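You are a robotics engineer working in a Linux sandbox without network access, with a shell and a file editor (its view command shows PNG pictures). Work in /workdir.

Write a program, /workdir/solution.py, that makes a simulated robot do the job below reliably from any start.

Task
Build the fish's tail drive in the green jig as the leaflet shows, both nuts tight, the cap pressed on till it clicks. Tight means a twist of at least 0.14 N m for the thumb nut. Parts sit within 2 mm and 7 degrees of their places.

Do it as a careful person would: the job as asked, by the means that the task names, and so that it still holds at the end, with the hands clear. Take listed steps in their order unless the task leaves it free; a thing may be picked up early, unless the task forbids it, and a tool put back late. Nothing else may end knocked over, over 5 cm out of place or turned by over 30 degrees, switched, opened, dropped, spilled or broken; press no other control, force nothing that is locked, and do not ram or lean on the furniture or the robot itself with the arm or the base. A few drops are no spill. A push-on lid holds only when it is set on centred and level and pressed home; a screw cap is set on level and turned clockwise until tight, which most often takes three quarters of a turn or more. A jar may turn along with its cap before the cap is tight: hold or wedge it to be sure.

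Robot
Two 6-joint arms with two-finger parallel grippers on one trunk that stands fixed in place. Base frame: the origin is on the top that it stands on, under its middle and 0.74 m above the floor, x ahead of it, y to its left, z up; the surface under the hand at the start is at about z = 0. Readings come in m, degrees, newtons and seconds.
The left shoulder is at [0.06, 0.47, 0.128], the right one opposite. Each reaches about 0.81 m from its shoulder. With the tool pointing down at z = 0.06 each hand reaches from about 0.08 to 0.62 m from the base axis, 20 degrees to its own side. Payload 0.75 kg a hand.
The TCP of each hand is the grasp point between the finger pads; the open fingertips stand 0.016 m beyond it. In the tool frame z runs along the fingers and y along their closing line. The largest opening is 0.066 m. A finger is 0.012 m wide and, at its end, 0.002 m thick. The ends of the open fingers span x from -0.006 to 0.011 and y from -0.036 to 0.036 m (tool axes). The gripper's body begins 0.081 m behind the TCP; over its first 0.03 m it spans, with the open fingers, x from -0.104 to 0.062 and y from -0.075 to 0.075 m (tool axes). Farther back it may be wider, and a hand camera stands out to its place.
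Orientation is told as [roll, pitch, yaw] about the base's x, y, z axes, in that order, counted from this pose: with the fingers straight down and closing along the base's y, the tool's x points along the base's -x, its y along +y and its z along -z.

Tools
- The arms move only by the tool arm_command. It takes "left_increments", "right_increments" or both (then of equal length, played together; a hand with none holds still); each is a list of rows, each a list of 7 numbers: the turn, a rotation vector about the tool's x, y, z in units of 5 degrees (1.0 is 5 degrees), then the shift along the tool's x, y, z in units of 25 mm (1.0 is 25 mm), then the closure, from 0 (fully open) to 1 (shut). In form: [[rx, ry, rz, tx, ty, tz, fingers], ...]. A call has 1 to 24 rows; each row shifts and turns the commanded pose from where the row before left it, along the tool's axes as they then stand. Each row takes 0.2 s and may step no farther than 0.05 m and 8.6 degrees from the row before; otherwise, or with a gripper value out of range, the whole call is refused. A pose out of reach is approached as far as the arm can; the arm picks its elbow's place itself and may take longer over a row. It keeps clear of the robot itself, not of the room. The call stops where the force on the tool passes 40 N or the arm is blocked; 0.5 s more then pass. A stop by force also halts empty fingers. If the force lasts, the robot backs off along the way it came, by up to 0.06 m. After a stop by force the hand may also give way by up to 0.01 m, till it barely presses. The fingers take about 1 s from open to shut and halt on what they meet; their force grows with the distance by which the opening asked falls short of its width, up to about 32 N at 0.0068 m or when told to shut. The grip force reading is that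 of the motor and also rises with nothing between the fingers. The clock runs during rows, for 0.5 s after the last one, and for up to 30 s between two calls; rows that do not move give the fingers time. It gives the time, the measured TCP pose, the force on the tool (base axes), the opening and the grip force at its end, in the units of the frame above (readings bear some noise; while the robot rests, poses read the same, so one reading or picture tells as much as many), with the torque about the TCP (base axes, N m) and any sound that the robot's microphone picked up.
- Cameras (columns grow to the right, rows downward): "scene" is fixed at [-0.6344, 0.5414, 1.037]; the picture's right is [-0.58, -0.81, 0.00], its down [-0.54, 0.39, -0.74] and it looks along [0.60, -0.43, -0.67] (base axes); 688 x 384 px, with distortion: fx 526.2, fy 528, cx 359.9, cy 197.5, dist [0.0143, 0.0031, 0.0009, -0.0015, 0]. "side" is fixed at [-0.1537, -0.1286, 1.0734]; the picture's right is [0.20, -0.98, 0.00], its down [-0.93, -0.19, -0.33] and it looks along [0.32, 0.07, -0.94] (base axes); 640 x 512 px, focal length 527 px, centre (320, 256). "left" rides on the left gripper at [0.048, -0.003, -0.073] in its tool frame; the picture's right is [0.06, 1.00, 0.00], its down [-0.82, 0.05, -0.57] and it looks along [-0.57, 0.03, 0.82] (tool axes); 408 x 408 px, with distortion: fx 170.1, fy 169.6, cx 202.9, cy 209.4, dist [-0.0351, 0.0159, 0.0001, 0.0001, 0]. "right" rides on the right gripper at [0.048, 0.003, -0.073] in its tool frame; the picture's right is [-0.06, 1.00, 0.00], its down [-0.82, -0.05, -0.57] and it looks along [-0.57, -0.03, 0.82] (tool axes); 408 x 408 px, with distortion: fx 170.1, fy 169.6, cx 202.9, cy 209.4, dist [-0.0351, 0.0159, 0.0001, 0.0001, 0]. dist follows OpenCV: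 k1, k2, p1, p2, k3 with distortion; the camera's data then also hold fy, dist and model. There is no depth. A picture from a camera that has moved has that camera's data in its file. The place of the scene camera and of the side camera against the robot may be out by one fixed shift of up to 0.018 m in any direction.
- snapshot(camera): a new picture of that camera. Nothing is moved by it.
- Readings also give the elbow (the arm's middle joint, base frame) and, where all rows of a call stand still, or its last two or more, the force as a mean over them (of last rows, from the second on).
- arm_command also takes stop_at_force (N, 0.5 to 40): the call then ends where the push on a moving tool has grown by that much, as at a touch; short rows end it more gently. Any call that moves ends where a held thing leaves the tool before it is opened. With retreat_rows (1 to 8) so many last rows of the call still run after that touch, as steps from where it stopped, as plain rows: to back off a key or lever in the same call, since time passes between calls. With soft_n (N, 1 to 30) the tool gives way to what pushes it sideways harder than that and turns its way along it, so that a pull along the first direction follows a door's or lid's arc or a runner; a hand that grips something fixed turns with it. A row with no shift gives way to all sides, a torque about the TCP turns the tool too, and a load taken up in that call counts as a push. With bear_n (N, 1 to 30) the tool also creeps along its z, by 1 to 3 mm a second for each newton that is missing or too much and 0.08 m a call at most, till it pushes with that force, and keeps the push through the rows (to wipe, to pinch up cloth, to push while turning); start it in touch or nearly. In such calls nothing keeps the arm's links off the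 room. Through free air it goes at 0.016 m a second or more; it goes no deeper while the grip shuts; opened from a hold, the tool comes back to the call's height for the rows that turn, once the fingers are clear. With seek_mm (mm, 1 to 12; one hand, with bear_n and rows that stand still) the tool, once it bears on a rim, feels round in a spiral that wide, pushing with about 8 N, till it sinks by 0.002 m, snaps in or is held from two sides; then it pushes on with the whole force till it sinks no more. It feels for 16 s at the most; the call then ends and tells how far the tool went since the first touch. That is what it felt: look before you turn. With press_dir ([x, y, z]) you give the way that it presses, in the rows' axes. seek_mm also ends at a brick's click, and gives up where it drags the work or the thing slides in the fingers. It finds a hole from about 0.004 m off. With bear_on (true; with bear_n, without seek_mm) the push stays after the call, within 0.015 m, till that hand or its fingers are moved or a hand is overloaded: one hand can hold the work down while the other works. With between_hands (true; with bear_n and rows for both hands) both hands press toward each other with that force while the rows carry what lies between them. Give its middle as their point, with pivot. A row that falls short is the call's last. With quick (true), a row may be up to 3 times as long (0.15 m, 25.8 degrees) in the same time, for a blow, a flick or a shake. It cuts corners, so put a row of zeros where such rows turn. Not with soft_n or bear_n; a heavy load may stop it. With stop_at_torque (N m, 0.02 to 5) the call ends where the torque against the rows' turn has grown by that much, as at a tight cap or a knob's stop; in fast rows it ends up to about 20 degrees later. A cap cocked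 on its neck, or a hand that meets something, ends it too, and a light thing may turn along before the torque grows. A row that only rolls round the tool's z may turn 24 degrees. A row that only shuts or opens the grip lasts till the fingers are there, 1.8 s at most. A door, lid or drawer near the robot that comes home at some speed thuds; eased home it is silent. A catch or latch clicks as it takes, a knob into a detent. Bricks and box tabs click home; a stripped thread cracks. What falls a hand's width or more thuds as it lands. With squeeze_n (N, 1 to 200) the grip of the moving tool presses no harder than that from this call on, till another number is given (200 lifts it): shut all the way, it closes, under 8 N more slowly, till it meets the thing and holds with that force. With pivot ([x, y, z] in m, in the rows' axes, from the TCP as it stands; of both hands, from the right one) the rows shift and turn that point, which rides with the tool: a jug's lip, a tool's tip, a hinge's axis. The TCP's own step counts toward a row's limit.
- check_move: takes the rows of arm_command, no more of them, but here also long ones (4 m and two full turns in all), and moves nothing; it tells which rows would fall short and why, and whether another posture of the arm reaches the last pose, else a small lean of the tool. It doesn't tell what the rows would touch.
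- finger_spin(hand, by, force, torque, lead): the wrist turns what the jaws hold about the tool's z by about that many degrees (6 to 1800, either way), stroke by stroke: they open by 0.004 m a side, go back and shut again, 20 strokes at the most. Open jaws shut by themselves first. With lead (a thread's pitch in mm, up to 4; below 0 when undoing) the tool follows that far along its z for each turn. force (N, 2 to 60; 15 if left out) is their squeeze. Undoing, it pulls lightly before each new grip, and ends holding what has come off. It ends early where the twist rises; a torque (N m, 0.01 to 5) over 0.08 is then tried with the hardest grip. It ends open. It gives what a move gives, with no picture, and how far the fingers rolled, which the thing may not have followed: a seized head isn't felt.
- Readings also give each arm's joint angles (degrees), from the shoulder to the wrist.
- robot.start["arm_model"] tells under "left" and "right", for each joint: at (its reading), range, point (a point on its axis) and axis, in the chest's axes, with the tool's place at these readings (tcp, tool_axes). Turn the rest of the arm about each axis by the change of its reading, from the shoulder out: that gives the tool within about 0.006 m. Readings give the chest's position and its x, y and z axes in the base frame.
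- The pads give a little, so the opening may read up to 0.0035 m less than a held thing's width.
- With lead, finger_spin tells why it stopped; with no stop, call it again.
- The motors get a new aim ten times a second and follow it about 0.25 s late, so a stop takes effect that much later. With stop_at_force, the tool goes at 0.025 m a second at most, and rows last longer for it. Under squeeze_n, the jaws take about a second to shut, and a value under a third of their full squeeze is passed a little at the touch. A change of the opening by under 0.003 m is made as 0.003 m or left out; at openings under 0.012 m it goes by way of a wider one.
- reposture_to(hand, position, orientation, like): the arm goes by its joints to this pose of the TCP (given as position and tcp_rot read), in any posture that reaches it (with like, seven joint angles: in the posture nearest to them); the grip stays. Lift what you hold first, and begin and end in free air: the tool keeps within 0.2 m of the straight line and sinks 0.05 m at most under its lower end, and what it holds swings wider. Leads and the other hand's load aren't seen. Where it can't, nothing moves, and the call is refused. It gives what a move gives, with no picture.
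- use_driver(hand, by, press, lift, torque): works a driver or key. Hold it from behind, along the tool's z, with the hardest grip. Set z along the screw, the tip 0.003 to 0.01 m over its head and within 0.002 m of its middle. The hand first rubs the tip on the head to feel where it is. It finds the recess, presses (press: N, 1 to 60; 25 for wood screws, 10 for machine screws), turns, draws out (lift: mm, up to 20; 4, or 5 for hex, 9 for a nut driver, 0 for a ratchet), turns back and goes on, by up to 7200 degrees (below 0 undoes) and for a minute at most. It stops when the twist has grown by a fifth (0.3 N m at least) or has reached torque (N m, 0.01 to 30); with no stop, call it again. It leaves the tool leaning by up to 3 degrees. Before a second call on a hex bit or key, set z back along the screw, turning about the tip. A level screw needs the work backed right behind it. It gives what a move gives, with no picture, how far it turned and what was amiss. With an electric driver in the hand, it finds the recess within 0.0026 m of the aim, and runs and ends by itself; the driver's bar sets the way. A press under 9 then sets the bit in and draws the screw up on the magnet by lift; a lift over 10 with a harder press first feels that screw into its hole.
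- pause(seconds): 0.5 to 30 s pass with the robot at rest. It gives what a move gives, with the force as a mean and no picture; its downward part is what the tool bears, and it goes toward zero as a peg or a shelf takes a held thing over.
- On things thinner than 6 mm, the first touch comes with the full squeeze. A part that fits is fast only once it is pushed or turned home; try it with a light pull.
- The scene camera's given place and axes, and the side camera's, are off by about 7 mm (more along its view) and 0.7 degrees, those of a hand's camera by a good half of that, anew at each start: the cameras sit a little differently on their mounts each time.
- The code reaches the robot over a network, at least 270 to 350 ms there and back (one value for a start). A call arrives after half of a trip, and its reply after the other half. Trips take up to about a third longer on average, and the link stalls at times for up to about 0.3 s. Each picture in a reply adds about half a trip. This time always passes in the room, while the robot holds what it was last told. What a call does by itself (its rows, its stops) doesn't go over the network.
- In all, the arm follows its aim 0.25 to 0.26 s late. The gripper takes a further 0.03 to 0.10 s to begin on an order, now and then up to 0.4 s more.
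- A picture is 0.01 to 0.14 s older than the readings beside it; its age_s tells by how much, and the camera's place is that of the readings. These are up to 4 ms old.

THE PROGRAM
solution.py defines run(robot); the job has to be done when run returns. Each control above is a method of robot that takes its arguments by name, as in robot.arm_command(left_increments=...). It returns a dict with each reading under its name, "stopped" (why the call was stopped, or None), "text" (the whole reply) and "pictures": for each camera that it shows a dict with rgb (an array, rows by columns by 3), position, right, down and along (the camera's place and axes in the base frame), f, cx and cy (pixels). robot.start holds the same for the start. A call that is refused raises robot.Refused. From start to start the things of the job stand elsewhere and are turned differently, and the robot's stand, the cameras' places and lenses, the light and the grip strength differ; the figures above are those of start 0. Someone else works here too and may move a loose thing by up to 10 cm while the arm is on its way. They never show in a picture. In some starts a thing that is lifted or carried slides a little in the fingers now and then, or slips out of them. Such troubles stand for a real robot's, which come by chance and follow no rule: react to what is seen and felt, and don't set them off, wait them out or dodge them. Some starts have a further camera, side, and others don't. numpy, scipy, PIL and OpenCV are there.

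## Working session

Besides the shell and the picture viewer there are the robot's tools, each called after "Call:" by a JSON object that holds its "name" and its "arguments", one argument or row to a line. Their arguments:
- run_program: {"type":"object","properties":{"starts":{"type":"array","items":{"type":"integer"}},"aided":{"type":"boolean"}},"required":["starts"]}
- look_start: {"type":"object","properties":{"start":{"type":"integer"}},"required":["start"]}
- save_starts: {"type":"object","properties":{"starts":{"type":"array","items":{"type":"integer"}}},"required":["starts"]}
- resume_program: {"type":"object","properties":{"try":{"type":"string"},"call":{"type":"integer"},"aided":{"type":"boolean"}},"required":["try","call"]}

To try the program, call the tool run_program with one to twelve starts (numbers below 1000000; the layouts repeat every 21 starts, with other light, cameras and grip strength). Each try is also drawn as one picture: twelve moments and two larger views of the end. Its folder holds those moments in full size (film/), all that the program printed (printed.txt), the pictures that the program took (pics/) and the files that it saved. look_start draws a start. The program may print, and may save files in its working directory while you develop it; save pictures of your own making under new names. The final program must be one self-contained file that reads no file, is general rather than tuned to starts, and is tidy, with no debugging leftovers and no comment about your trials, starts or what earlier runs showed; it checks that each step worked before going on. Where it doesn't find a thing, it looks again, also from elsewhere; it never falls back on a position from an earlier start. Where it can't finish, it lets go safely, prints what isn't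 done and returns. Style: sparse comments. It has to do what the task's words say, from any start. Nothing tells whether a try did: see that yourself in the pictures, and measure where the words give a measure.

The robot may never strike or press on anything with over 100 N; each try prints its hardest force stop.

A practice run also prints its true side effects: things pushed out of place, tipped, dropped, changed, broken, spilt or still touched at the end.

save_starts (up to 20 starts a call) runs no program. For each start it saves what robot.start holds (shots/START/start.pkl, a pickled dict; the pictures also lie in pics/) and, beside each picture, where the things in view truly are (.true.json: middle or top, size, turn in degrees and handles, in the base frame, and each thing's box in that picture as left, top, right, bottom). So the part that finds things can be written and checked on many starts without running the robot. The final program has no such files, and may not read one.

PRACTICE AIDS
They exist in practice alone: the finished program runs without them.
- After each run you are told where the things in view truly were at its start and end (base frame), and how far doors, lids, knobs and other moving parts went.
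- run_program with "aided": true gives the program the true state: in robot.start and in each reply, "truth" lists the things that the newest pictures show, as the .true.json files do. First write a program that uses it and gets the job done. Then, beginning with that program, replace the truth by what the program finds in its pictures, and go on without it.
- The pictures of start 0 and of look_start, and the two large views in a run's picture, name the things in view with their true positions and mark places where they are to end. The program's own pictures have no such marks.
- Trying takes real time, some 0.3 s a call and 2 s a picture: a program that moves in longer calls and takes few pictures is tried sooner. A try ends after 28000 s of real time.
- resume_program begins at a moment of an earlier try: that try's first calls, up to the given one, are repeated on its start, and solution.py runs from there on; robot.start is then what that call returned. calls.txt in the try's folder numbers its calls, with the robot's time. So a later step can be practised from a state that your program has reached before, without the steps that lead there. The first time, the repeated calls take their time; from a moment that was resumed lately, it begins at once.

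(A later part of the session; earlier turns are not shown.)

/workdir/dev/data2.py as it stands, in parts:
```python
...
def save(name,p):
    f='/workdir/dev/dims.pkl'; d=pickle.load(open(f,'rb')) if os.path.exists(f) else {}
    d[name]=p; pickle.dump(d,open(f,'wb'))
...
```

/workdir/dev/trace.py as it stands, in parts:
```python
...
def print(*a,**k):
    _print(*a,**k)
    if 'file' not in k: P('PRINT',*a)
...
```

```bash
cd /workdir; ls; ls dev; export OMP_NUM_THREADS=1 OPENBLAS_NUM_THREADS=1; python dev/lint.py | tail -5; diff dev/final.py dev/final_078.py
```

```text
__pycache__
dev
pics
runs
shots
solution.py
src
start0
tab.py
v
__pycache__
an1.py
an2.py
an3.py
an4.py
an5.py
an6.py
an7.py
b1.py
b2.py
b3.py
bundle.py
c1.py
c2.py
cache_004.pkl
cache_007.pkl
cache_008_start1.pkl
cache_011_start25.pkl
cache_011_start4.pkl
cache_011_start46.pkl
cal_011_start25.pkl
cal_011_start4.pkl
cal_011_start46.pkl
crops.py
data.py
data2.py
dims.pkl
driver.py
ed.py
exp1.py
f2.py
f3.py
f_chassis.py
f_jig.py
f_small.py
fin_fit.pkl
fin_pose.pkl
final.py
final_078.py
finger.pkl
finger2.pkl
finstat.py
finstat2.py
g1.py
g_arm_old.py
harness.py
k1.py
k2.py
k3.py
kin.py
letgo.py
lib.py
lint.py
m1.py
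m2.py
m3.py
m4.py
m5.py
mk.py
models0.py
mos.py
mounts.pkl
moved.py
mv.py
n1.py
n2.py
n3.py
n4.py
n5.py
n6.py
n7.py
new_arm.pkl
new_chassis.pkl
new_crown.pkl
new_middle.pkl
new_motor.pkl
new_nut.pkl
new_sector.pkl
off.py
ov.py
p1.py
p2.py
p3.py
p4.py
p5.py
p6.py
p7.py
parts0.py
pics.py
plot.py
q1.py
q2.py
q3.py
q4.py
s035.py
scan1.py
scan2.py
seekbias.py
shape.py
sheet.py
src_052
src_055
src_058
src_063
src_065
src_072
src_075
src_076
src_078
stat.py
sv.py
t1.py
t10.py
t11.py
t12.py
t13.py
t14.py
t2.py
t3.py
t4.py
t5.py
t6.py
t7.py
t8.py
t9.py
t_col.py
t_col2.py
t_find1.py
t_find2.py
t_find3.py
t_plan.py
topple.py
tr.py
trace.py
u1.py
u2.py
u3.py
u4.py
v1.py
v2.py
v3.py
why.py
x0.py
unused fitted in sight_seated
unused pitch in sight_seated
unknown attrs {'cost', 'astype'}
never used []
long lines [] lines 2862
2044,2048d2043
< def sampled(view, image, points):
<     lookup = view.project(apply(inv(view.pose), points)).clip(-9, 9999).astype(np.float32)
<     return cv2.remap(image, lookup[None], None, cv2.INTER_LINEAR)[0]
< 
< 
2051,2055c2046,2049
<     top = apply(T, MESH['cap'].points)[:, 2].max()
<     bore, rim = (np.median(sampled(view, view.photo, lift(circle(r * MM, 12, *T[:2, 3]), top))[:, 2])
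<                  for r in (1.2, 4.7))
<     return bore < 0.8 * rim
< 
---
>     def blue(radius):
>         ring = lift(circle(radius, 12, *T[:2, 3]), apply(T, MESH['cap'].points)[:, 2].max())
>         lookup = view.project(apply(inv(view.pose), ring)).astype(np.float32)[None]
>         return np.median(cv2.remap(view.photo, lookup, None, cv2.INTER_LINEAR)[..., 2])
2057,2062c2051
< def hole_contrast(view, T):
<     """How clearly the bridge shows a hole where, in that pose, it has the one for the shaft."""
<     rings = [apply(T, lift(circle(r, 24, 34.5), 5.8) * MM) for r in (4.5, 9.5)]
<     shown = np.min([sampled(view, view.free, ring) for ring in rings], 0) > 0.9
<     inner, outer = (np.log(sampled(view, smooth(view.photo, 0.8), ring).clip(0) + 8) for ring in rings)
<     return np.where(shown, np.linalg.norm(inner - outer, axis=1), 0.3).mean()
---
>     return blue(1.2 * MM) < 0.8 * blue(4.7 * MM)
2096,2097d2084
<         if name == 'bridge' and rough:
<             T = max(T, T @ flat(0, 0, 0, np.pi), key=lambda T: hole_contrast(view, T))
```

```bash
cd /workdir; cat dev/driver.py; cmp dev/driver.py solution.py; sed -n 2035,2125p dev/final.py
```

```text
exec(open('/workdir/dev/trace.py').read())
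def run(robot):
    job=Fitter(Spy(robot))
    guarded(job,job.build)
        step = np.eye(len(sighting.x))[sighting.slots[0] + 5] * 2 * np.pi / PARTS[name].teeth / 5
        window = sighting.frame(sighting.x)
        if window:
            sighting.x = max((sighting.x + k * step for k in range(-2, 3)),
                             key=lambda x: sighting.match(x, 1, window).gain())
            sighting.refine((1,))
    return sighting


def sampled(view, image, points):
    lookup = view.project(apply(inv(view.pose), points)).clip(-9, 9999).astype(np.float32)
    return cv2.remap(image, lookup[None], None, cv2.INTER_LINEAR)[0]


def hollow(view, T):
    """Whether the upper end of the cap, standing in that pose, shows its dark bore."""
    top = apply(T, MESH['cap'].points)[:, 2].max()
    bore, rim = (np.median(sampled(view, view.photo, lift(circle(r * MM, 12, *T[:2, 3]), top))[:, 2])
                 for r in (1.2, 4.7))
    return bore < 0.8 * rim


def hole_contrast(view, T):
    """How clearly the bridge shows a hole where, in that pose, it has the one for the shaft."""
    rings = [apply(T, lift(circle(r, 24, 34.5), 5.8) * MM) for r in (4.5, 9.5)]
    shown = np.min([sampled(view, view.free, ring) for ring in rings], 0) > 0.9
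    inner, outer = (np.log(sampled(view, smooth(view.photo, 0.8), ring).clip(0) + 8) for ring in rings)
    return np.where(shown, np.linalg.norm(inner - outer, axis=1), 0.3).mean()


def matches(sightings, scale=1):
    """Renders several fits to one view in the same window."""
    windows = np.array([sighting.frame(sighting.x) or (0, 0, 8, 8) for sighting in sightings])
    low, high = windows[:, :2].min(0), (windows[:, :2] + windows[:, 2:]).max(0)
    return (sighting.match(sighting.x, scale, (*low, *(high - low))) for sighting in sightings)


def likeliest(sightings, scale=1):
    return sightings[np.argmax([match.gain() for match in matches(sightings, scale)])]


class Picker(Planner):
    """Picks parts up and puts them down."""

    def fit_loose(self, view, name, T, rough):
        bodies = [Body(MESH[kind(name)], T, self.loose_doubt(name, T))]
        if T[2, 3] > 0.006 and not tumbled(T):
            bodies.append(Body(MESH[SUPPORTS[name]], flat(*T[:2, 3], 0, yaw_of(T)), doubt(6, 0.7, 0.3, 6)))
        coarse = coarse_scales(view, bodies[0]) if rough else ()
        return phased(Sighting(view, bodies, len(bodies), doubt(0.1, 0.1, 0.2, 0.1), coarse), name)

    def believe(self, name, view, guesses, rough):
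        """Notes a loose part anew by the best fit from these poses; tells whether the picture bears that out."""
        if kind(name) == 'nut' and any(map(tumbled, guesses)):
            view = dulled(view)
        best = guesses and likeliest([self.fit_loose(view, name, T, rough) for T in guesses])
        if not best or best.share() < min(0.25, 0.95 - best.coloured()):
            return False
        T = best.seen()
        if name == 'cap' and name in self.upset and abs(T[2, 2]) > 0.9:
            T = MESH[name].resting(DOWN if hollow(view, T) else np.eye(3), T[:2, 3])
        if name == 'bridge' and rough:
            T = max(T, T @ flat(0, 0, 0, np.pi), key=lambda T: hole_contrast(view, T))
        self.note(name, T if tumbled(T) else level(T))
        return True

    def sight_loose(self, arm, name, reach):
        """Looks at a part that lies near its noted place; tells whether it is there."""
        view = look(arm)
        return self.believe(name, view, list(self.guesses(view, name, reach)), reach > 0)

    def loose_doubt(self, name, T):
        if not tumbled(T):
            return doubt(8 if name == 'fin' else 3, 1, 0.3, 8)
        sigma = doubt(3, 1, 3, 6)
        if name in self.upset:
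            sigma = doubt(8, 6, 10, 8) if name == 'fin' else doubt(3, 0.7, 1.5, 12)
        return carried(inv(T) @ shift(*T[:3, 3]), sigma)

    def guesses(self, view, name, reach):
        """Poses from which to fit a loose part: as noted, turned another way, off its support, or tumbled."""
        noted, mesh, upset = self.things[name], MESH[kind(name)], name in self.upset
        if not reach or name == 'fin' or tumbled(noted) and not upset:
            yield noted
            if not upset:
                return
        view, long = self.cleared([view], name)[0], name in ('chassis', 'bridge')
        grounded = shift(z=-noted[2, 3]) @ noted
        if long:
            poses = [grounded] + [shift(z=0.012) @ grounded] * (name == 'bridge')
        else:
```

Call:
{"name": "run_program", "arguments": {
  "starts": [401,337],
  "aided": true
}}

```text
start 401: the program ran to its end; ended at 1807 s after 871 calls; force stops 0; side effects: none; picture: runs/080_start401/film.png
truly, at the start (base frame, m): drive chassis middle [0.292, 0.372, 0.024], turned 19.0 degrees; drive motor middle [0.196, 0.179, 0.008], turned -72.0 degrees; crown gear middle [0.038, 0.09, 0.008], turned -39.0 degrees; middle gear middle [0.113, 0.172, 0.008], turned 141.0 degrees; sector gear middle [0.263, -0.14, 0.017], turned 98.0 degrees; gear bridge middle [0.002, -0.216, 0.015], turned -78.0 degrees; fin arm middle [0.264, 0.017, 0.011], turned -3.0 degrees; tail fin middle [0.148, -0.242, 0.095], turned 18.0 degrees; thumb nut middle [0.094, -0.007, 0.008], turned -92.0 degrees; thumb nut middle [0.268, -0.073, 0.008], turned 16.0 degrees; shaft cap middle [0.066, -0.342, 0.007], turned 153.0 degrees; leaflet middle [0.427, -0.016, 0.133], turned -86.0 degrees;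 fin stand middle [0.148, -0.242, 0.012], turned -72.0 degrees; bridge rest middle [0.002, -0.218, 0.006], turned -78.0 degrees
truly, at the end (base frame, m): drive chassis middle [0.165, -0.051, 0.034], turned -90.0 degrees; drive motor middle [0.165, -0.01, 0.022], turned -90.0 degrees; crown gear middle [0.165, -0.038, 0.022], turned -148.0 degrees; middle gear middle [0.164, -0.058, 0.03], turned 152.0 degrees; sector gear middle [0.164, -0.083, 0.046], turned -90.0 degrees; gear bridge middle [0.164, -0.05, 0.042], turned -90.0 degrees; fin arm middle [0.164, -0.085, 0.058], turned -90.0 degrees; tail fin middle [0.164, -0.084, 0.137], turned -90.0 degrees; thumb nut middle [0.165, 0.02, 0.053], turned -55.0 degrees; thumb nut middle [0.164, -0.122, 0.053], turned 22.0 degrees; shaft cap middle [0.164, -0.085, 0.062], turned 130.0 degrees; fin stand middle [0.185, -0.243, 0.012], turned -73.0 degrees; bridge rest middle [0.002, -0.218, 0.006], turned -78.0 degrees
the fin is not between the fingers; trying again
the fin is not between the fingers; trying again
finished

start 337: the program ran to its end; ended at 1579 s after 745 calls; force stops 0; side effects: none; picture: runs/080_start337/film.png
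truly, at the start (base frame, m): drive chassis middle [0.229, 0.339, 0.024], turned 146.0 degrees; drive motor middle [0.005, 0.16, 0.008], turned 12.0 degrees; crown gear middle [0.259, 0.222, 0.008], turned -55.0 degrees; middle gear middle [0.203, 0.192, 0.008], turned -95.0 degrees; sector gear middle [0.234, 0.087, 0.017], turned -70.0 degrees; gear bridge middle [0.038, -0.235, 0.015], turned -104.0 degrees; fin arm middle [0.201, -0.144, 0.011], turned 87.0 degrees; tail fin middle [0.279, -0.271, 0.095], turned 0.0 degrees; thumb nut middle [0.246, -0.021, 0.008], turned -5.0 degrees; thumb nut middle [0.111, -0.34, 0.008], turned 176.0 degrees; shaft cap middle [0.319, -0.03, 0.007], turned -48.0 degrees; fin stand middle [0.279, -0.271, 0.012], turned -90.0 degrees; leaflet middle [0.483, 0.177, 0.133], turned -79.0 degrees; bridge rest middle [0.037, -0.237, 0.006], turned -104.0 degrees
truly, at the end (base frame, m): drive chassis middle [0.165, 0.05, 0.034], turned -90.0 degrees; drive motor middle [0.165, 0.091, 0.022], turned -90.0 degrees; crown gear middle [0.165, 0.062, 0.022], turned -84.0 degrees; middle gear middle [0.165, 0.042, 0.03], turned -122.0 degrees; sector gear middle [0.164, 0.017, 0.046], turned -89.0 degrees; gear bridge middle [0.165, 0.05, 0.042], turned -91.0 degrees; fin arm middle [0.165, 0.015, 0.058], turned -89.0 degrees; tail fin middle [0.165, 0.015, 0.137], turned -89.0 degrees; thumb nut middle [0.166, 0.121, 0.053], turned -79.0 degrees; thumb nut middle [0.164, -0.021, 0.053], turned 156.0 degrees; shaft cap middle [0.164, 0.015, 0.062], turned -36.0 degrees; fin stand middle [0.279, -0.271, 0.012], turned -90.0 degrees; leaflet middle [0.483, 0.177, 0.133], turned -79.0 degrees; bridge rest middle [0.037, -0.237, 0.006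], turned -104.0 degrees
finished
```

```bash
cd /workdir; grep -n -i "fin" runs/080_start401/trace.txt | tail -60 | cut -c1-260; grep -n "not between the fingers" dev/final.py
```

```text
155:[445] plan fin cost 0.4 right yaw 0 lean 0 width 3
156:[449]  loose fin pic 74 share 0.75 moved [0.7 0.6 0.2 0.  0.  2.6] [ 141.3 -243.5   12.2] yaw 107.6 tilt 0.0 TRUTH [ 148. -242.] yaw 108 tilt 0 z [ 12. 177.]
157:[453]  loose fin pic 75 share 0.42 moved [-0.7  0.  -0.6  0.   0.  -0. ] [ 141.4 -244.1   11.7] yaw 107.6 tilt 0.0 TRUTH [ 148. -242.] yaw 108 tilt 0 z [ 12. 177.]
159:[459]  loose fin pic 76 share 0.44 moved [-0.4  2.2  0.5  0.   0.   0.3] [ 104.6 -264.6   12.5] yaw 107.4 tilt 0.0 TRUTH [ 114. -263.] yaw 108 tilt 1 z [ 12. 177.]
220:[683] plan fin cost 0.4 right yaw 0 lean 0 width 3
221:[687]  loose fin pic 91 share 0.65 moved [ 0.6 -3.3 -0.1  0.   0.  -0.1] [ 107.6 -263.1   12.4] yaw 107.3 tilt 0.0 TRUTH [ 114. -263.] yaw 108 tilt 1 z [ 12. 177.]
222:[691]  loose fin NOT SEEN pic 92 TRUTH [ 114. -263.] yaw 108 tilt 1 z [ 12. 177.]
223:[691] PRINT the fin is not between the fingers; trying again
226:[729]  EXAMINED fin pic 95 share 0.71 [ 107.1 -264.2   12. ] yaw 107.3 tilt 0.0 TRUTH [ 114. -263.] yaw 108 tilt 1 z [ 12. 177.] cpu 2
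227:[731] plan fin cost 0.6 right yaw 0 lean 8 width 3
228:[735]  loose fin pic 96 share 0.62 moved [ 0.8 -0.   0.5  0.   0.  -0.6] [ 106.9 -263.4   12.5] yaw 106.8 tilt 0.0 TRUTH [ 114. -263.] yaw 108 tilt 1 z [ 12. 177.]
229:[739]  loose fin pic 97 share 0.38 moved [ 0.1 -0.7 -0.2  0.   0.   0.4] [ 107.5 -263.1   12.3] yaw 107.2 tilt 0.0 TRUTH [ 114. -263.] yaw 108 tilt 1 z [ 12. 177.]
230:[741]  loose fin pic 98 share 0.35 moved [ 0.2  0.3 -0.2  0.   0.  -0. ] [ 107.1 -263.    12.1] yaw 107.2 tilt 0.0 TRUTH [ 114. -263.] yaw 108 tilt 1 z [ 12. 177.]
232:[747]  loose fin pic 99 share 0.51 moved [-0.9  0.5 -0.3  0.   0.  -0. ] [ 177.9 -244.2   11.7] yaw 106.5 tilt 0.0 TRUTH [ 187. -242.] yaw 107 tilt 2 z [ 12. 177.]
235:[750]    ?? MOVED fin [ 188. -242.   95.] [ 184. -243.   95.] tilt 1
256:[804] ==== install fin t=1617 cpu 185 mem 330
257:[804] plan fin cost 0.4 right yaw 0 lean 0 width 3
258:[808]  loose fin pic 108 share 0.57 moved [0.7 1.3 0.9 0.  0.  0.2] [ 176.5 -243.9   12.7] yaw 106.7 tilt 0.0 TRUTH [ 184. -243.] yaw 107 tilt 1 z [ 12. 177.]
259:[812]  loose fin pic 109 share 0.28 moved [-1.7 -0.6 -0.2  0.   0.  -0.2] [ 177.5 -245.3   12.4] yaw 106.4 tilt 0.0 TRUTH [ 184. -243.] yaw 107 tilt 1 z [ 12. 177.]
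260:[814]  loose fin pic 110 share 0.27 moved [-0.   0.1 -0.   0.   0.  -0. ] [ 177.5 -245.3   12.4] yaw 106.4 tilt 0.0 TRUTH [ 184. -243.] yaw 107 tilt 1 z [ 12. 177.]
261:[816]  loose fin pic 111 share 0.26 moved [ 0.2 -0.2  0.1  0.   0.   0. ] [ 177.6 -245.1   12.5] yaw 106.5 tilt 0.0 TRUTH [ 184. -243.] yaw 107 tilt 1 z [ 12. 177.]
262:[818]  loose fin NOT SEEN pic 112 TRUTH [ 184. -243.] yaw 107 tilt 1 z [ 12. 177.]
263:[818] PRINT the fin is not between the fingers; trying again
264:[819] ==== install fin t=1646 cpu 187 mem 330
265:[829]  EXAMINED fin pic 115 share 0.58 [ 176.6 -243.    13.5] yaw 106.2 tilt 0.0 TRUTH [ 184. -243.] yaw 107 tilt 1 z [ 12. 177.] cpu 3
266:[829] plan fin cost 0.6 right yaw 0 lean 8 width 3
267:[834]  loose fin pic 116 share 0.59 moved [-0.6  0.1  0.3  0.   0.   0.4] [ 176.7 -243.5   13.8] yaw 106.6 tilt 0.0 TRUTH [ 184. -243.] yaw 107 tilt 1 z [ 12. 177.]
268:[838]  loose fin pic 117 share 0.38 moved [-1.2 -0.7 -0.1  0.   0.  -0.4] [ 177.6 -244.5   13.7] yaw 106.3 tilt 0.0 TRUTH [ 184. -243.] yaw 107 tilt 1 z [ 12. 177.]
269:[840]  loose fin pic 118 share 0.28 moved [ 0.3  0.  -0.2  0.   0.  -1. ] [ 177.5 -244.2   13.5] yaw 105.3 tilt 0.0 TRUTH [ 184. -243.] yaw 107 tilt 1 z [ 12. 177.]
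271:[844]  held fin pic 119 share 0.42 change [ 0.1 -0.2 -0.3  0.  -0.2  0.   5.3] gap 2.1 TRUTH [ 185. -243.] yaw 106 tilt 1 z [ 36. 202.]
273:[851]  works fin pic 121 shares [ 0.59  0.81  0.84 -0.23] tool [-0.6  0.3  0.  -0.  -0.   0. ] first [ 0.9 -0.1 -0.5 -0.2 -0.6 -0.1  8.3] off [ 1.6 -0.  23.6 -0.2 -0.2 -0.9]
275:[851]  works fin pic 121 shares [ 0.59  0.82  0.85 -0.15] tool [-0.6  0.3  0.1 -0.  -0.1  0. ] first [ 0.2  0.  -0.3  0.1 -0.3 -0.2  7.6] off [ 1.2 -0.1 20.2 -0.1  1.6 -1.1]
279:[859]  works fin pic 123 shares [0.61 0.84 0.82 0.65] tool [-0.5 -0.1  0.2 -0.  -0.1  0. ] first [ 0.4 -0.  -0.4  0.  -0.4  0.   7.3] off [-0.6  0.3  6.3  0.1  0.   0.3]
281:[859]  works fin pic 123 shares [0.58 0.84 0.82 0.63] tool [-0.4 -0.1  0.2 -0.  -0.1  0. ] first [ 0.1 -0.1 -0.4 -0.1 -0.2 -0.2  6.6] off [0.1 0.3 6.1 0.  0.6 0.1]
283:[862]  works fin pic 125 shares [0.55 0.82 0.82 0.67] tool [-0.5  0.1  0.3 -0.1  0.1  0. ] first [ 0.2 -0.  -0.4 -0.  -0.3  0.1  6.2] off [-0.4  0.6 -1.2  0.2  0.2  0.2]
285:[862]  works fin pic 125 shares [0.54 0.82 0.82 0.7 ] tool [-0.5  0.1  0.3 -0.1  0.1  0. ] first [ 0.5 -0.1 -0.4 -0.1 -0.5 -0.1  5.1] off [ 0.6  0.5 -0.9  0.1  0.   0.1]
288:[870]  seated fin pic 126 shares [0.64 0.73 0.87 0.  ] tool [ 0.1 -0.4  0.3 -0.3 -0.2 -0. ] col 0.84 off [-0.6 -0.1 -0.9 -1.6  0.4  0.2] TRUTH [164. -84.] yaw 0 tilt 0 z [ 55. 220.]
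289:[870]  CHECK fin 0.0 TRUTH [164. -84.] yaw 0 tilt 0 z [ 55. 220.]
290:[870] STATE fin call 870 t=1774
2239:                raise Trouble(f'the {name} is not between the fingers')
```

```bash
cd /workdir; sed -n 2125,2330p dev/final.py
```

```text
        else:
            poses = postures(kind(name), apply(noted, mesh.middle)[:2], True) if upset else [grounded]
        for guess in poses:
            sweep = 36 * DEG if long else sweep_of(kind(name), guess)
            # Colour alone does not tell which way a nut lies.
            ways = 8 if kind(name) == 'nut' and sweep else 1
            for angle in np.arange(ways) * 2 * np.pi / ways:
                for score, T in search(view, mesh, mesh.turned(guess, angle), reach, sweep * (ways == 1)):
                    if score > 0.8 * SIGNS[kind(name)][4]:
                        yield from [T] + [T @ flat(0, 0, 0, np.pi)] * long

    def glimpses(self, arm, spot, height):
        """Views down on a spot from three sides."""
        self.space(self.use(arm)).rise()
        arm.set_gap(OPEN)
        for yaw in (0, 120, -120):
            goal = self.lookout(arm, spot, yaw * DEG, height)
            if goal is not None:
                self.space(arm).go(goal)
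                yield look(arm)

    def hunt(self, arm, name):
        """Looks for a part from above its last place, then all over the table."""
        last, views = self.things.pop(name, None), []
        self.upset.add(name)
        for view in () if last is None else self.glimpses(arm, last[:2, 3], HIGH if name == 'fin' else 0.17):
            views.append(view)
            if len(views) > 1 + (name == 'fin') and self.find(name, views):
                return
        views = [view for arm in self.arms for view in self.tour(self.use(arm))]
        if not self.find(name, views):
            raise Trouble(f'the {name} is nowhere to be seen')

    def lookout(self, arm, spot, angle, height):
        """A clear pose from which the hand looks down on a spot, turned by about that angle from facing outward."""
        out, space = spot - arm.chain.base[:2], self.space(arm).alone()
        for z in np.arange(height, HIGH + MM, 0.035):
            for back in (0, 0.04, 0.08):
                place = arm.chain.base[:2] + out * np.clip(norm(out) - back, 0.2, 0.47) / norm(out)
                goal = pointing_down((*place, z), np.arctan2(out[1], out[0]) + angle)
                q = arm.joints(goal)
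                if q is not None and space.clearance(q) > 0.025:
                    return goal
        return None

    def favourites(self, name, views, guesses, part):
        """Those poses of a loose part that explain at least that part of what the best one does in the views."""
        gains = np.array([[match.gain() for match in matches([self.fit_loose(view, name, T, True) for T in guesses])]
                          for view in views]).clip(1)
        votes = (gains / gains.max(1, keepdims=True)).sum(0)
        return [T for T, vote in zip(guesses, votes) if vote >= part * votes.max()]

    def examine(self, name):
        """Looks closely at a part that may have tumbled, and notes how it lies."""
        spot = apply(self.things[name], MESH[kind(name)].middle)[:2]
        arm = min(self.arms, key=lambda arm: abs(norm(spot - arm.chain.base[:2]) - 0.3))
        views = list(self.glimpses(arm, spot, 0.12 if name == 'fin' else 0.065)) if kind(name) in TUMBLES else []
        for view in sorted(views, key=lambda view: norm(view.pose[:3, 3] - (*spot, 0))):
            guesses = list(self.guesses(view, name, 0.03))
            if guesses and kind(name) == 'nut':
                guesses = self.favourites(name, map(dulled, views), guesses, 0.9)
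            if guesses and self.believe(name, view, self.favourites(name, views, guesses, 1), True):
                break
        self.upset.discard(name)

    def approach(self, name):
        """Brings a hand over the part; gives the grasp."""
        part, arm = PARTS[name], self.arms[0]
        for _ in range(8):
            if name not in self.things:
                self.hunt(arm, name)
            if name in self.upset:
                self.examine(name)
            before, grasp = self.things[name], self.plan(name)
            arm = grasp.arm
            if arm is None:
                self.upset.add(name)
                raise Trouble(f'no hand can take the {name} where it lies')
            self.spoilt.append([arm, before @ grasp.hold, 1.0])
            self.use(arm).sync()
            arm.set_gap(opening(grasp.width))
            top = apply(before, MESH[kind(name)].points)[:, 2].max() - apply(before @ grasp.hold, (0, 0, TIP))[2]
            self.space(arm).go(shift(z=top + 0.014) @ before @ grasp.hold)
            if not self.sight_loose(arm, name, 0.014):
                self.hunt(arm, name)
                continue
            change = inv(before) @ self.things[name]
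            if tilt_of(change) < 20 * DEG and (part.alike < 90 * DEG or abs(yaw_of(change)) < 20 * DEG):
                hold = self.kept(name, before, grasp.hold)
                if arm.reaches(self.things[name] @ hold):
                    return grasp._replace(hold=hold)
                self.spoilt[-1][2] = np.inf
        raise Trouble(f'the {name} does not show clearly')

    def kept(self, name, before, hold):
        """The hold on a part that was noted anew; the hand does not turn along with a round one."""
        T, part = self.things[name], PARTS[name]
        if tumbled(T):
            tool = before @ hold
            holds = part.waist_holds(T, np.arctan2(tool[2, 0], -tool[2, 2]), heading(tool))
            return min((hold for hold, _ in holds), key=lambda hold: norm(T @ hold - tool))
        return hold if part.flats else flat(0, 0, 0, yaw_of(before) - yaw_of(T)) @ hold

    def grasp(self, name):
        part = PARTS[name]
        _, arm, hold, width = self.approach(name)
        raised = shift(z=self.higher + 1.2 * MM * (part.tips[2] < MM and not self.support(name)))
        goal = raised @ self.things[name] @ hold
        arm.straight(shift(z=arm.tool[2, 3] - goal[2, 3]) @ goal)
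        for _ in range(4):
            arm.through([shift(z=0.008) @ goal, goal])
            before = self.things[name]
            if not self.sight_loose(arm, name, 0):
                self.upset.add(name)
                raise Trouble(f'the {name} is not between the fingers')
            hold = self.kept(name, before, hold)
            goal = raised @ self.things[name] @ hold
            miss = arm.miss(goal)
            if norm(miss[:3]) < 1.6 * MM and abs(miss[5]) < 2 * DEG:
                break
        grip = inv(goal) @ self.things[name]
        pad = apply(inv(grip), (0, 0, TIP))
        grip[[0, 2], 3] += (apply(inv(arm.tool) @ self.things[name], pad) - (0, 0, TIP))[[0, 2]]
        self.origin = self.things[name]
        gap = self.shut(arm, name, grip, width)
        if not arm.load:
            self.upset.add(name)
            self.higher = np.clip(self.higher + 1.5 * MM * np.sign(gap - width), -1.5 * MM, 3 * MM)
            raise Trouble(f'the fingers did not close on the {name}')
        self.higher = 0.0
        return arm

    def shut(self, arm, name, grip, width):
        """Closes the fingers on a part, and opens them again unless they hold it; gives the gap that they reached."""
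        before = arm.gap
        arm.set_gap(0)
        arm.send([arm.aim_q] * 3)
        gap, arm.load, arm.width = arm.gap, (name, grip), width
        if not arm.holds:
            arm.load = None
            arm.set_gap(before)
        return gap

    def pick(self, name):
        if name != 'fin' and name in self.things:
            self.make_room(self.things[name][:3, 3], lambda: self.plan(name).cost)
        arm = self.grasp(name)
        arm.straight(shift(z=0.025) @ arm.tool, 0.04)
        self.keep_hold(arm)
        sighting = phased(Sighting(look(arm), [in_hand(*arm.load, 0.8)], scales=(3, 2, 1)), name)
        slid = self.slid(sighting)
        arm.load = name, sighting.placed(0) if slid is None else slid
        return arm

    def keep_hold(self, arm):
        if not arm.holds:
            raise Trouble(f'the {arm.load[0]} has slipped')

    def slid(self, sighting):
        """The held part's pose if it has clearly slid or swung out of the one that was fitted, or else None."""
        view, name, grip = sighting.view, sighting.view.arm.load[0], sighting.placed(0)
        backdrop = [Body(body.members, sighting.seen(k)) for k, body in enumerate(sighting.bodies) if k]
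        pivot, tool = shift(PARTS[name].pad, 0, TIP - 0.004), doubt(0.1, 0.1, 0.05, 0.05)
        scale = 2 if PARTS[name].ends > 0.03 else 1
        loose = in_hand(name, grip, 5.0, (6 if name == 'fin' else 2.5 / scale) * MM)
        guesses = [pivot @ pose(turn([0, pitch * DEG, 0]), (x * MM, 0, z * MM)) @ inv(pivot) @ grip
                   for x, z, pitch in SLIDES]
        best = likeliest([Sighting(view, [loose] + backdrop, 1, tool, (), (2 * scale + 1, scale + 1), guess)
                          for guess in guesses], scale)
        best.refine(range(scale, 0, -1))
        phased(best, name)
        before, after = (apply(inv(view.arm.mount), T[:3, 3]) for T in (grip, best.placed(0)))
        swing = turn_vector(best.placed(0)[:3, :3] @ grip[:3, :3].T)[1]
        if norm(np.cross(before, after)) < MM * norm(before) and abs(swing) < 3 * DEG:
            return best.placed(0) if name == 'fin' and norm(after - before) > 4 * MM else None
        kept = Sighting(view, [in_hand(name, grip, 0.3)] + backdrop, 1, tool, scales=(1,))
        needed = 0.3 if 1 - best.share() < 0.8 * (1 - kept.share()) else 0.6
        return best.placed(0) if Match.lead(*matches([best, kept])) > needed else None

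    def release(self, arm):
        name, grip = arm.load
        self.things[name] = arm.tool @ grip
        arm.load = None
        arm.set_gap(min(max(arm.gap + 0.012, 0.026 * (name == 'fin')), OPEN))
        arm.straight(backed(arm.tool, grip, 0.055 if name == 'fin' else 0.03), 0.05, False)
        arm.sync()

    def put_down(self, arm):
        (name, grip), place = arm.load, self.berth(self.use(arm))
        self.space(arm).go(shift(z=0.025) @ place @ inv(grip))
        self.keep_hold(arm)
        arm.straight(shift(z=-1.5 * MM) @ place @ inv(grip), 0.02, False)
        self.release(arm)
        self.things[name] = settled(place)
        if aslant(grip) or name == 'fin':
            self.upset.add(name)

    def make_room(self, spot, cost):
        """Slides the fin on its stand, staying near its place, if that lowers the cost of some work at a spot."""
        def cost_after(step):
            self.note('fin', shift(*step) @ here)
            after = cost()
            self.note('fin', here)
            return after

        if not self.support('fin') or (now := cost()) < 3:
```

```bash
cd /workdir; export OMP_NUM_THREADS=1; python dev/pics.py 080_start401 108 109 111 112 91 92; cat dev/pics.py
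```

```text
from PIL import Image,ImageDraw
import glob,sys
def sheet(d,ns,box,k,cols,out='/workdir/v/a.jpg'):
    d=glob.glob('/workdir/runs/%s*'%d)[0]
    w,h=int((box[2]-box[0])*k),int((box[3]-box[1])*k); S=Image.new('RGB',(w*cols,h*((len(ns)+cols-1)//cols)))
    for i,n in enumerate(ns):
        f=glob.glob(d+'/pics/%03d_*.png'%n)[0]; a=Image.open(f).convert('RGB').crop(box).resize((w,h),Image.BICUBIC).point(lambda v:255*(v/255)**.7)
        ImageDraw.Draw(a).text((3,3),f.split('/')[-1],fill='yellow'); S.paste(a,(i%cols*w,i//cols*h))
    S.save(out,quality=88)
if __name__=='__main__': sheet(sys.argv[1],list(map(int,sys.argv[2:])),(44,0,364,408),0.7,6)Traceback (most recent call last):
  File "/workdir/dev/pics.py", line 10, in <module>
    if __name__=='__main__': sheet(sys.argv[1],list(map(int,sys.argv[2:])),(44,0,364,408),0.7,6)
                             ~~~~~^^^^^^^^^^^^^^^^^^^^^^^^^^^^^^^^^^^^^^^^^^^^^^^^^^^^^^^^^^^^^^
  File "/workdir/dev/pics.py", line 7, in sheet
    f=glob.glob(d+'/pics/%03d_*.png'%n)[0]; a=Image.open(f).convert('RGB').crop(box).resize((w,h),Image.BICUBIC).point(lambda v:255*(v/255)**.7)
      ~~~~~~~~~~~~~~~~~~~~~~~~~~~~~~~~~^^^
IndexError: list index out of range
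```

```bash
cd /workdir; ls runs/080_start401/pics | head -5; ls runs/080_start401/pics | wc -l; ls runs/080_start401/pics | grep png | sed -n '60,140p' | tr '\n' ' '; ls runs/080_start401; df -h /workdir | tail -1
```

```text
000_left.json
000_left.png
000_right.json
000_right.png
000_scene.json
262
266_right.png 272_right.png 280_right.png 288_right.png 292_right.png 297_right.png 303_right.png 306_right.png 308_right.png 311_right.png 317_right.png 325_right.png 329_right.png 334_right.png 338_right.png 344_right.png 350_right.png 355_left.png 491_left.png 496_right.png 500_right.png 506_right.png 513_right.png 517_right.png 521_right.png 525_right.png 531_right.png 537_right.png 544_right.png 674_right.png 678_right.png 682_right.png 686_right.png 690_right.png 697_right.png 703_right.png 740_right.png 744_right.png 778_right.png 780_right.png 783_right.png 789_right.png 793_right.png 795_right.png 801_right.png 810_right.png 814_right.png 818_right.png 824_right.png 830_right.png 836_right.png 842_right.png 859_right.png 864_right.png 868_right.png 870_right.png 872_right.png 874_right.png 879_right.png 881_right.png 885_right.png 891_right.png 895_right.png 897_right.png 901_right.png 907_left.png 908_right.png 915_left.png 916_right.png 918_left.png 919_right.png 928_right.png calls.txt
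film
film.png
log.pkl
ov_021.jpg
ov_022.jpg
ov_023.jpg
ov_024.jpg
ov_025.jpg
ov_026.jpg
ov_027.jpg
ov_028.jpg
ov_029.jpg
ov_030.jpg
ov_031.jpg
ov_032.jpg
ov_033.jpg
ov_034.jpg
ov_035.jpg
ov_036.jpg
ov_037.jpg
ov_038.jpg
ov_039.jpg
ov_040.jpg
ov_041.jpg
ov_042.jpg
ov_043.jpg
ov_044.jpg
ov_045.jpg
ov_046.jpg
ov_047.jpg
ov_048.jpg
ov_049.jpg
ov_050.jpg
ov_051.jpg
ov_052.jpg
ov_053.jpg
ov_054.jpg
ov_055.jpg
ov_056.jpg
ov_057.jpg
ov_058.jpg
ov_059.jpg
ov_060.jpg
ov_061.jpg
ov_062.jpg
ov_063.jpg
ov_064.jpg
ov_065.jpg
ov_066.jpg
ov_067.jpg
ov_068.jpg
ov_069.jpg
ov_070.jpg
ov_071.jpg
ov_072.jpg
ov_073.jpg
ov_074.jpg
ov_075.jpg
ov_076.jpg
ov_077.jpg
ov_078.jpg
ov_079.jpg
ov_080.jpg
ov_081.jpg
ov_082.jpg
ov_083.jpg
ov_084.jpg
ov_085.jpg
ov_086.jpg
ov_087.jpg
ov_088.jpg
ov_089.jpg
ov_090.jpg
ov_091.jpg
ov_096.jpg
ov_097.jpg
ov_098.jpg
ov_099.jpg
ov_100.jpg
ov_101.jpg
ov_102.jpg
ov_103.jpg
ov_104.jpg
ov_105.jpg
ov_106.jpg
ov_107.jpg
ov_108.jpg
ov_109.jpg
ov_110.jpg
ov_111.jpg
ov_116.jpg
ov_117.jpg
ov_118.jpg
ov_119.jpg
ov_120.jpg
ov_121.jpg
ov_122.jpg
ov_123.jpg
ov_124.jpg
ov_125.jpg
ov_126.jpg
pics
printed.txt
solution.py
state_arm.pkl
state_bridge.pkl
state_cap.pkl
state_chassis.pkl
state_crown.pkl
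state_fin.pkl
state_middle.pkl
state_motor.pkl
state_nut1.pkl
state_nut2.pkl
state_pressed.pkl
state_sector.pkl
state_stock.pkl
state_tight1.pkl
state_tight2.pkl
trace.txt
/dev/vda        252G   15G   67G  18% /
```

```bash
cd /workdir; python -c "
from PIL import Image
ns=[108,109,110,111,117,118]
ims=[Image.open('runs/080_start401/ov_%03d.jpg'%n) for n in ns]
print([i.size for i in ims])
w=420
ims=[i.resize((w,int(i.size[1]*w/i.size[0]))) for i in ims]
h=max(i.size[1] for i in ims)
S=Image.new('RGB',(w*3,h*2))
for k,i in enumerate(ims): S.paste(i,(k%3*w,k//3*h))
S.save('v/a.jpg',quality=85)
"; grep -h "loose fin" runs/07[4-9]*/trace.txt runs/080*/trace.txt | grep -o "share [0-9.]*\|NOT SEEN" | sort | uniq -c | awk '{printf "%s:%s%s ", $1,$2,$3}'
```

```text
[(816, 816), (816, 816), (816, 816), (816, 816), (816, 816), (816, 816)]
6:NOTSEEN 1:share0.23 1:share0.26 3:share0.27 3:share0.28 1:share0.29 3:share0.30 1:share0.31 3:share0.33 2:share0.35 3:share0.36 1:share0.37 3:share0.38 2:share0.39 2:share0.40 3:share0.42 4:share0.43 1:share0.44 1:share0.47 2:share0.48 3:share0.49 4:share0.50 3:share0.51 1:share0.52 2:share0.53 1:share0.55 6:share0.56 2:share0.57 1:share0.58 5:share0.59 1:share0.60 3:share0.61 5:share0.62 3:share0.63 2:share0.64 2:share0.65 1:share0.66 2:share0.67 2:share0.68 3:share0.69 1:share0.70 4:share0.71 1:share0.72 3:share0.73 2:share0.74 3:share0.75 3:share0.76 1:share0.77 2:share0.78 2:share0.80 1:share0.83 1:share0.84 
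```

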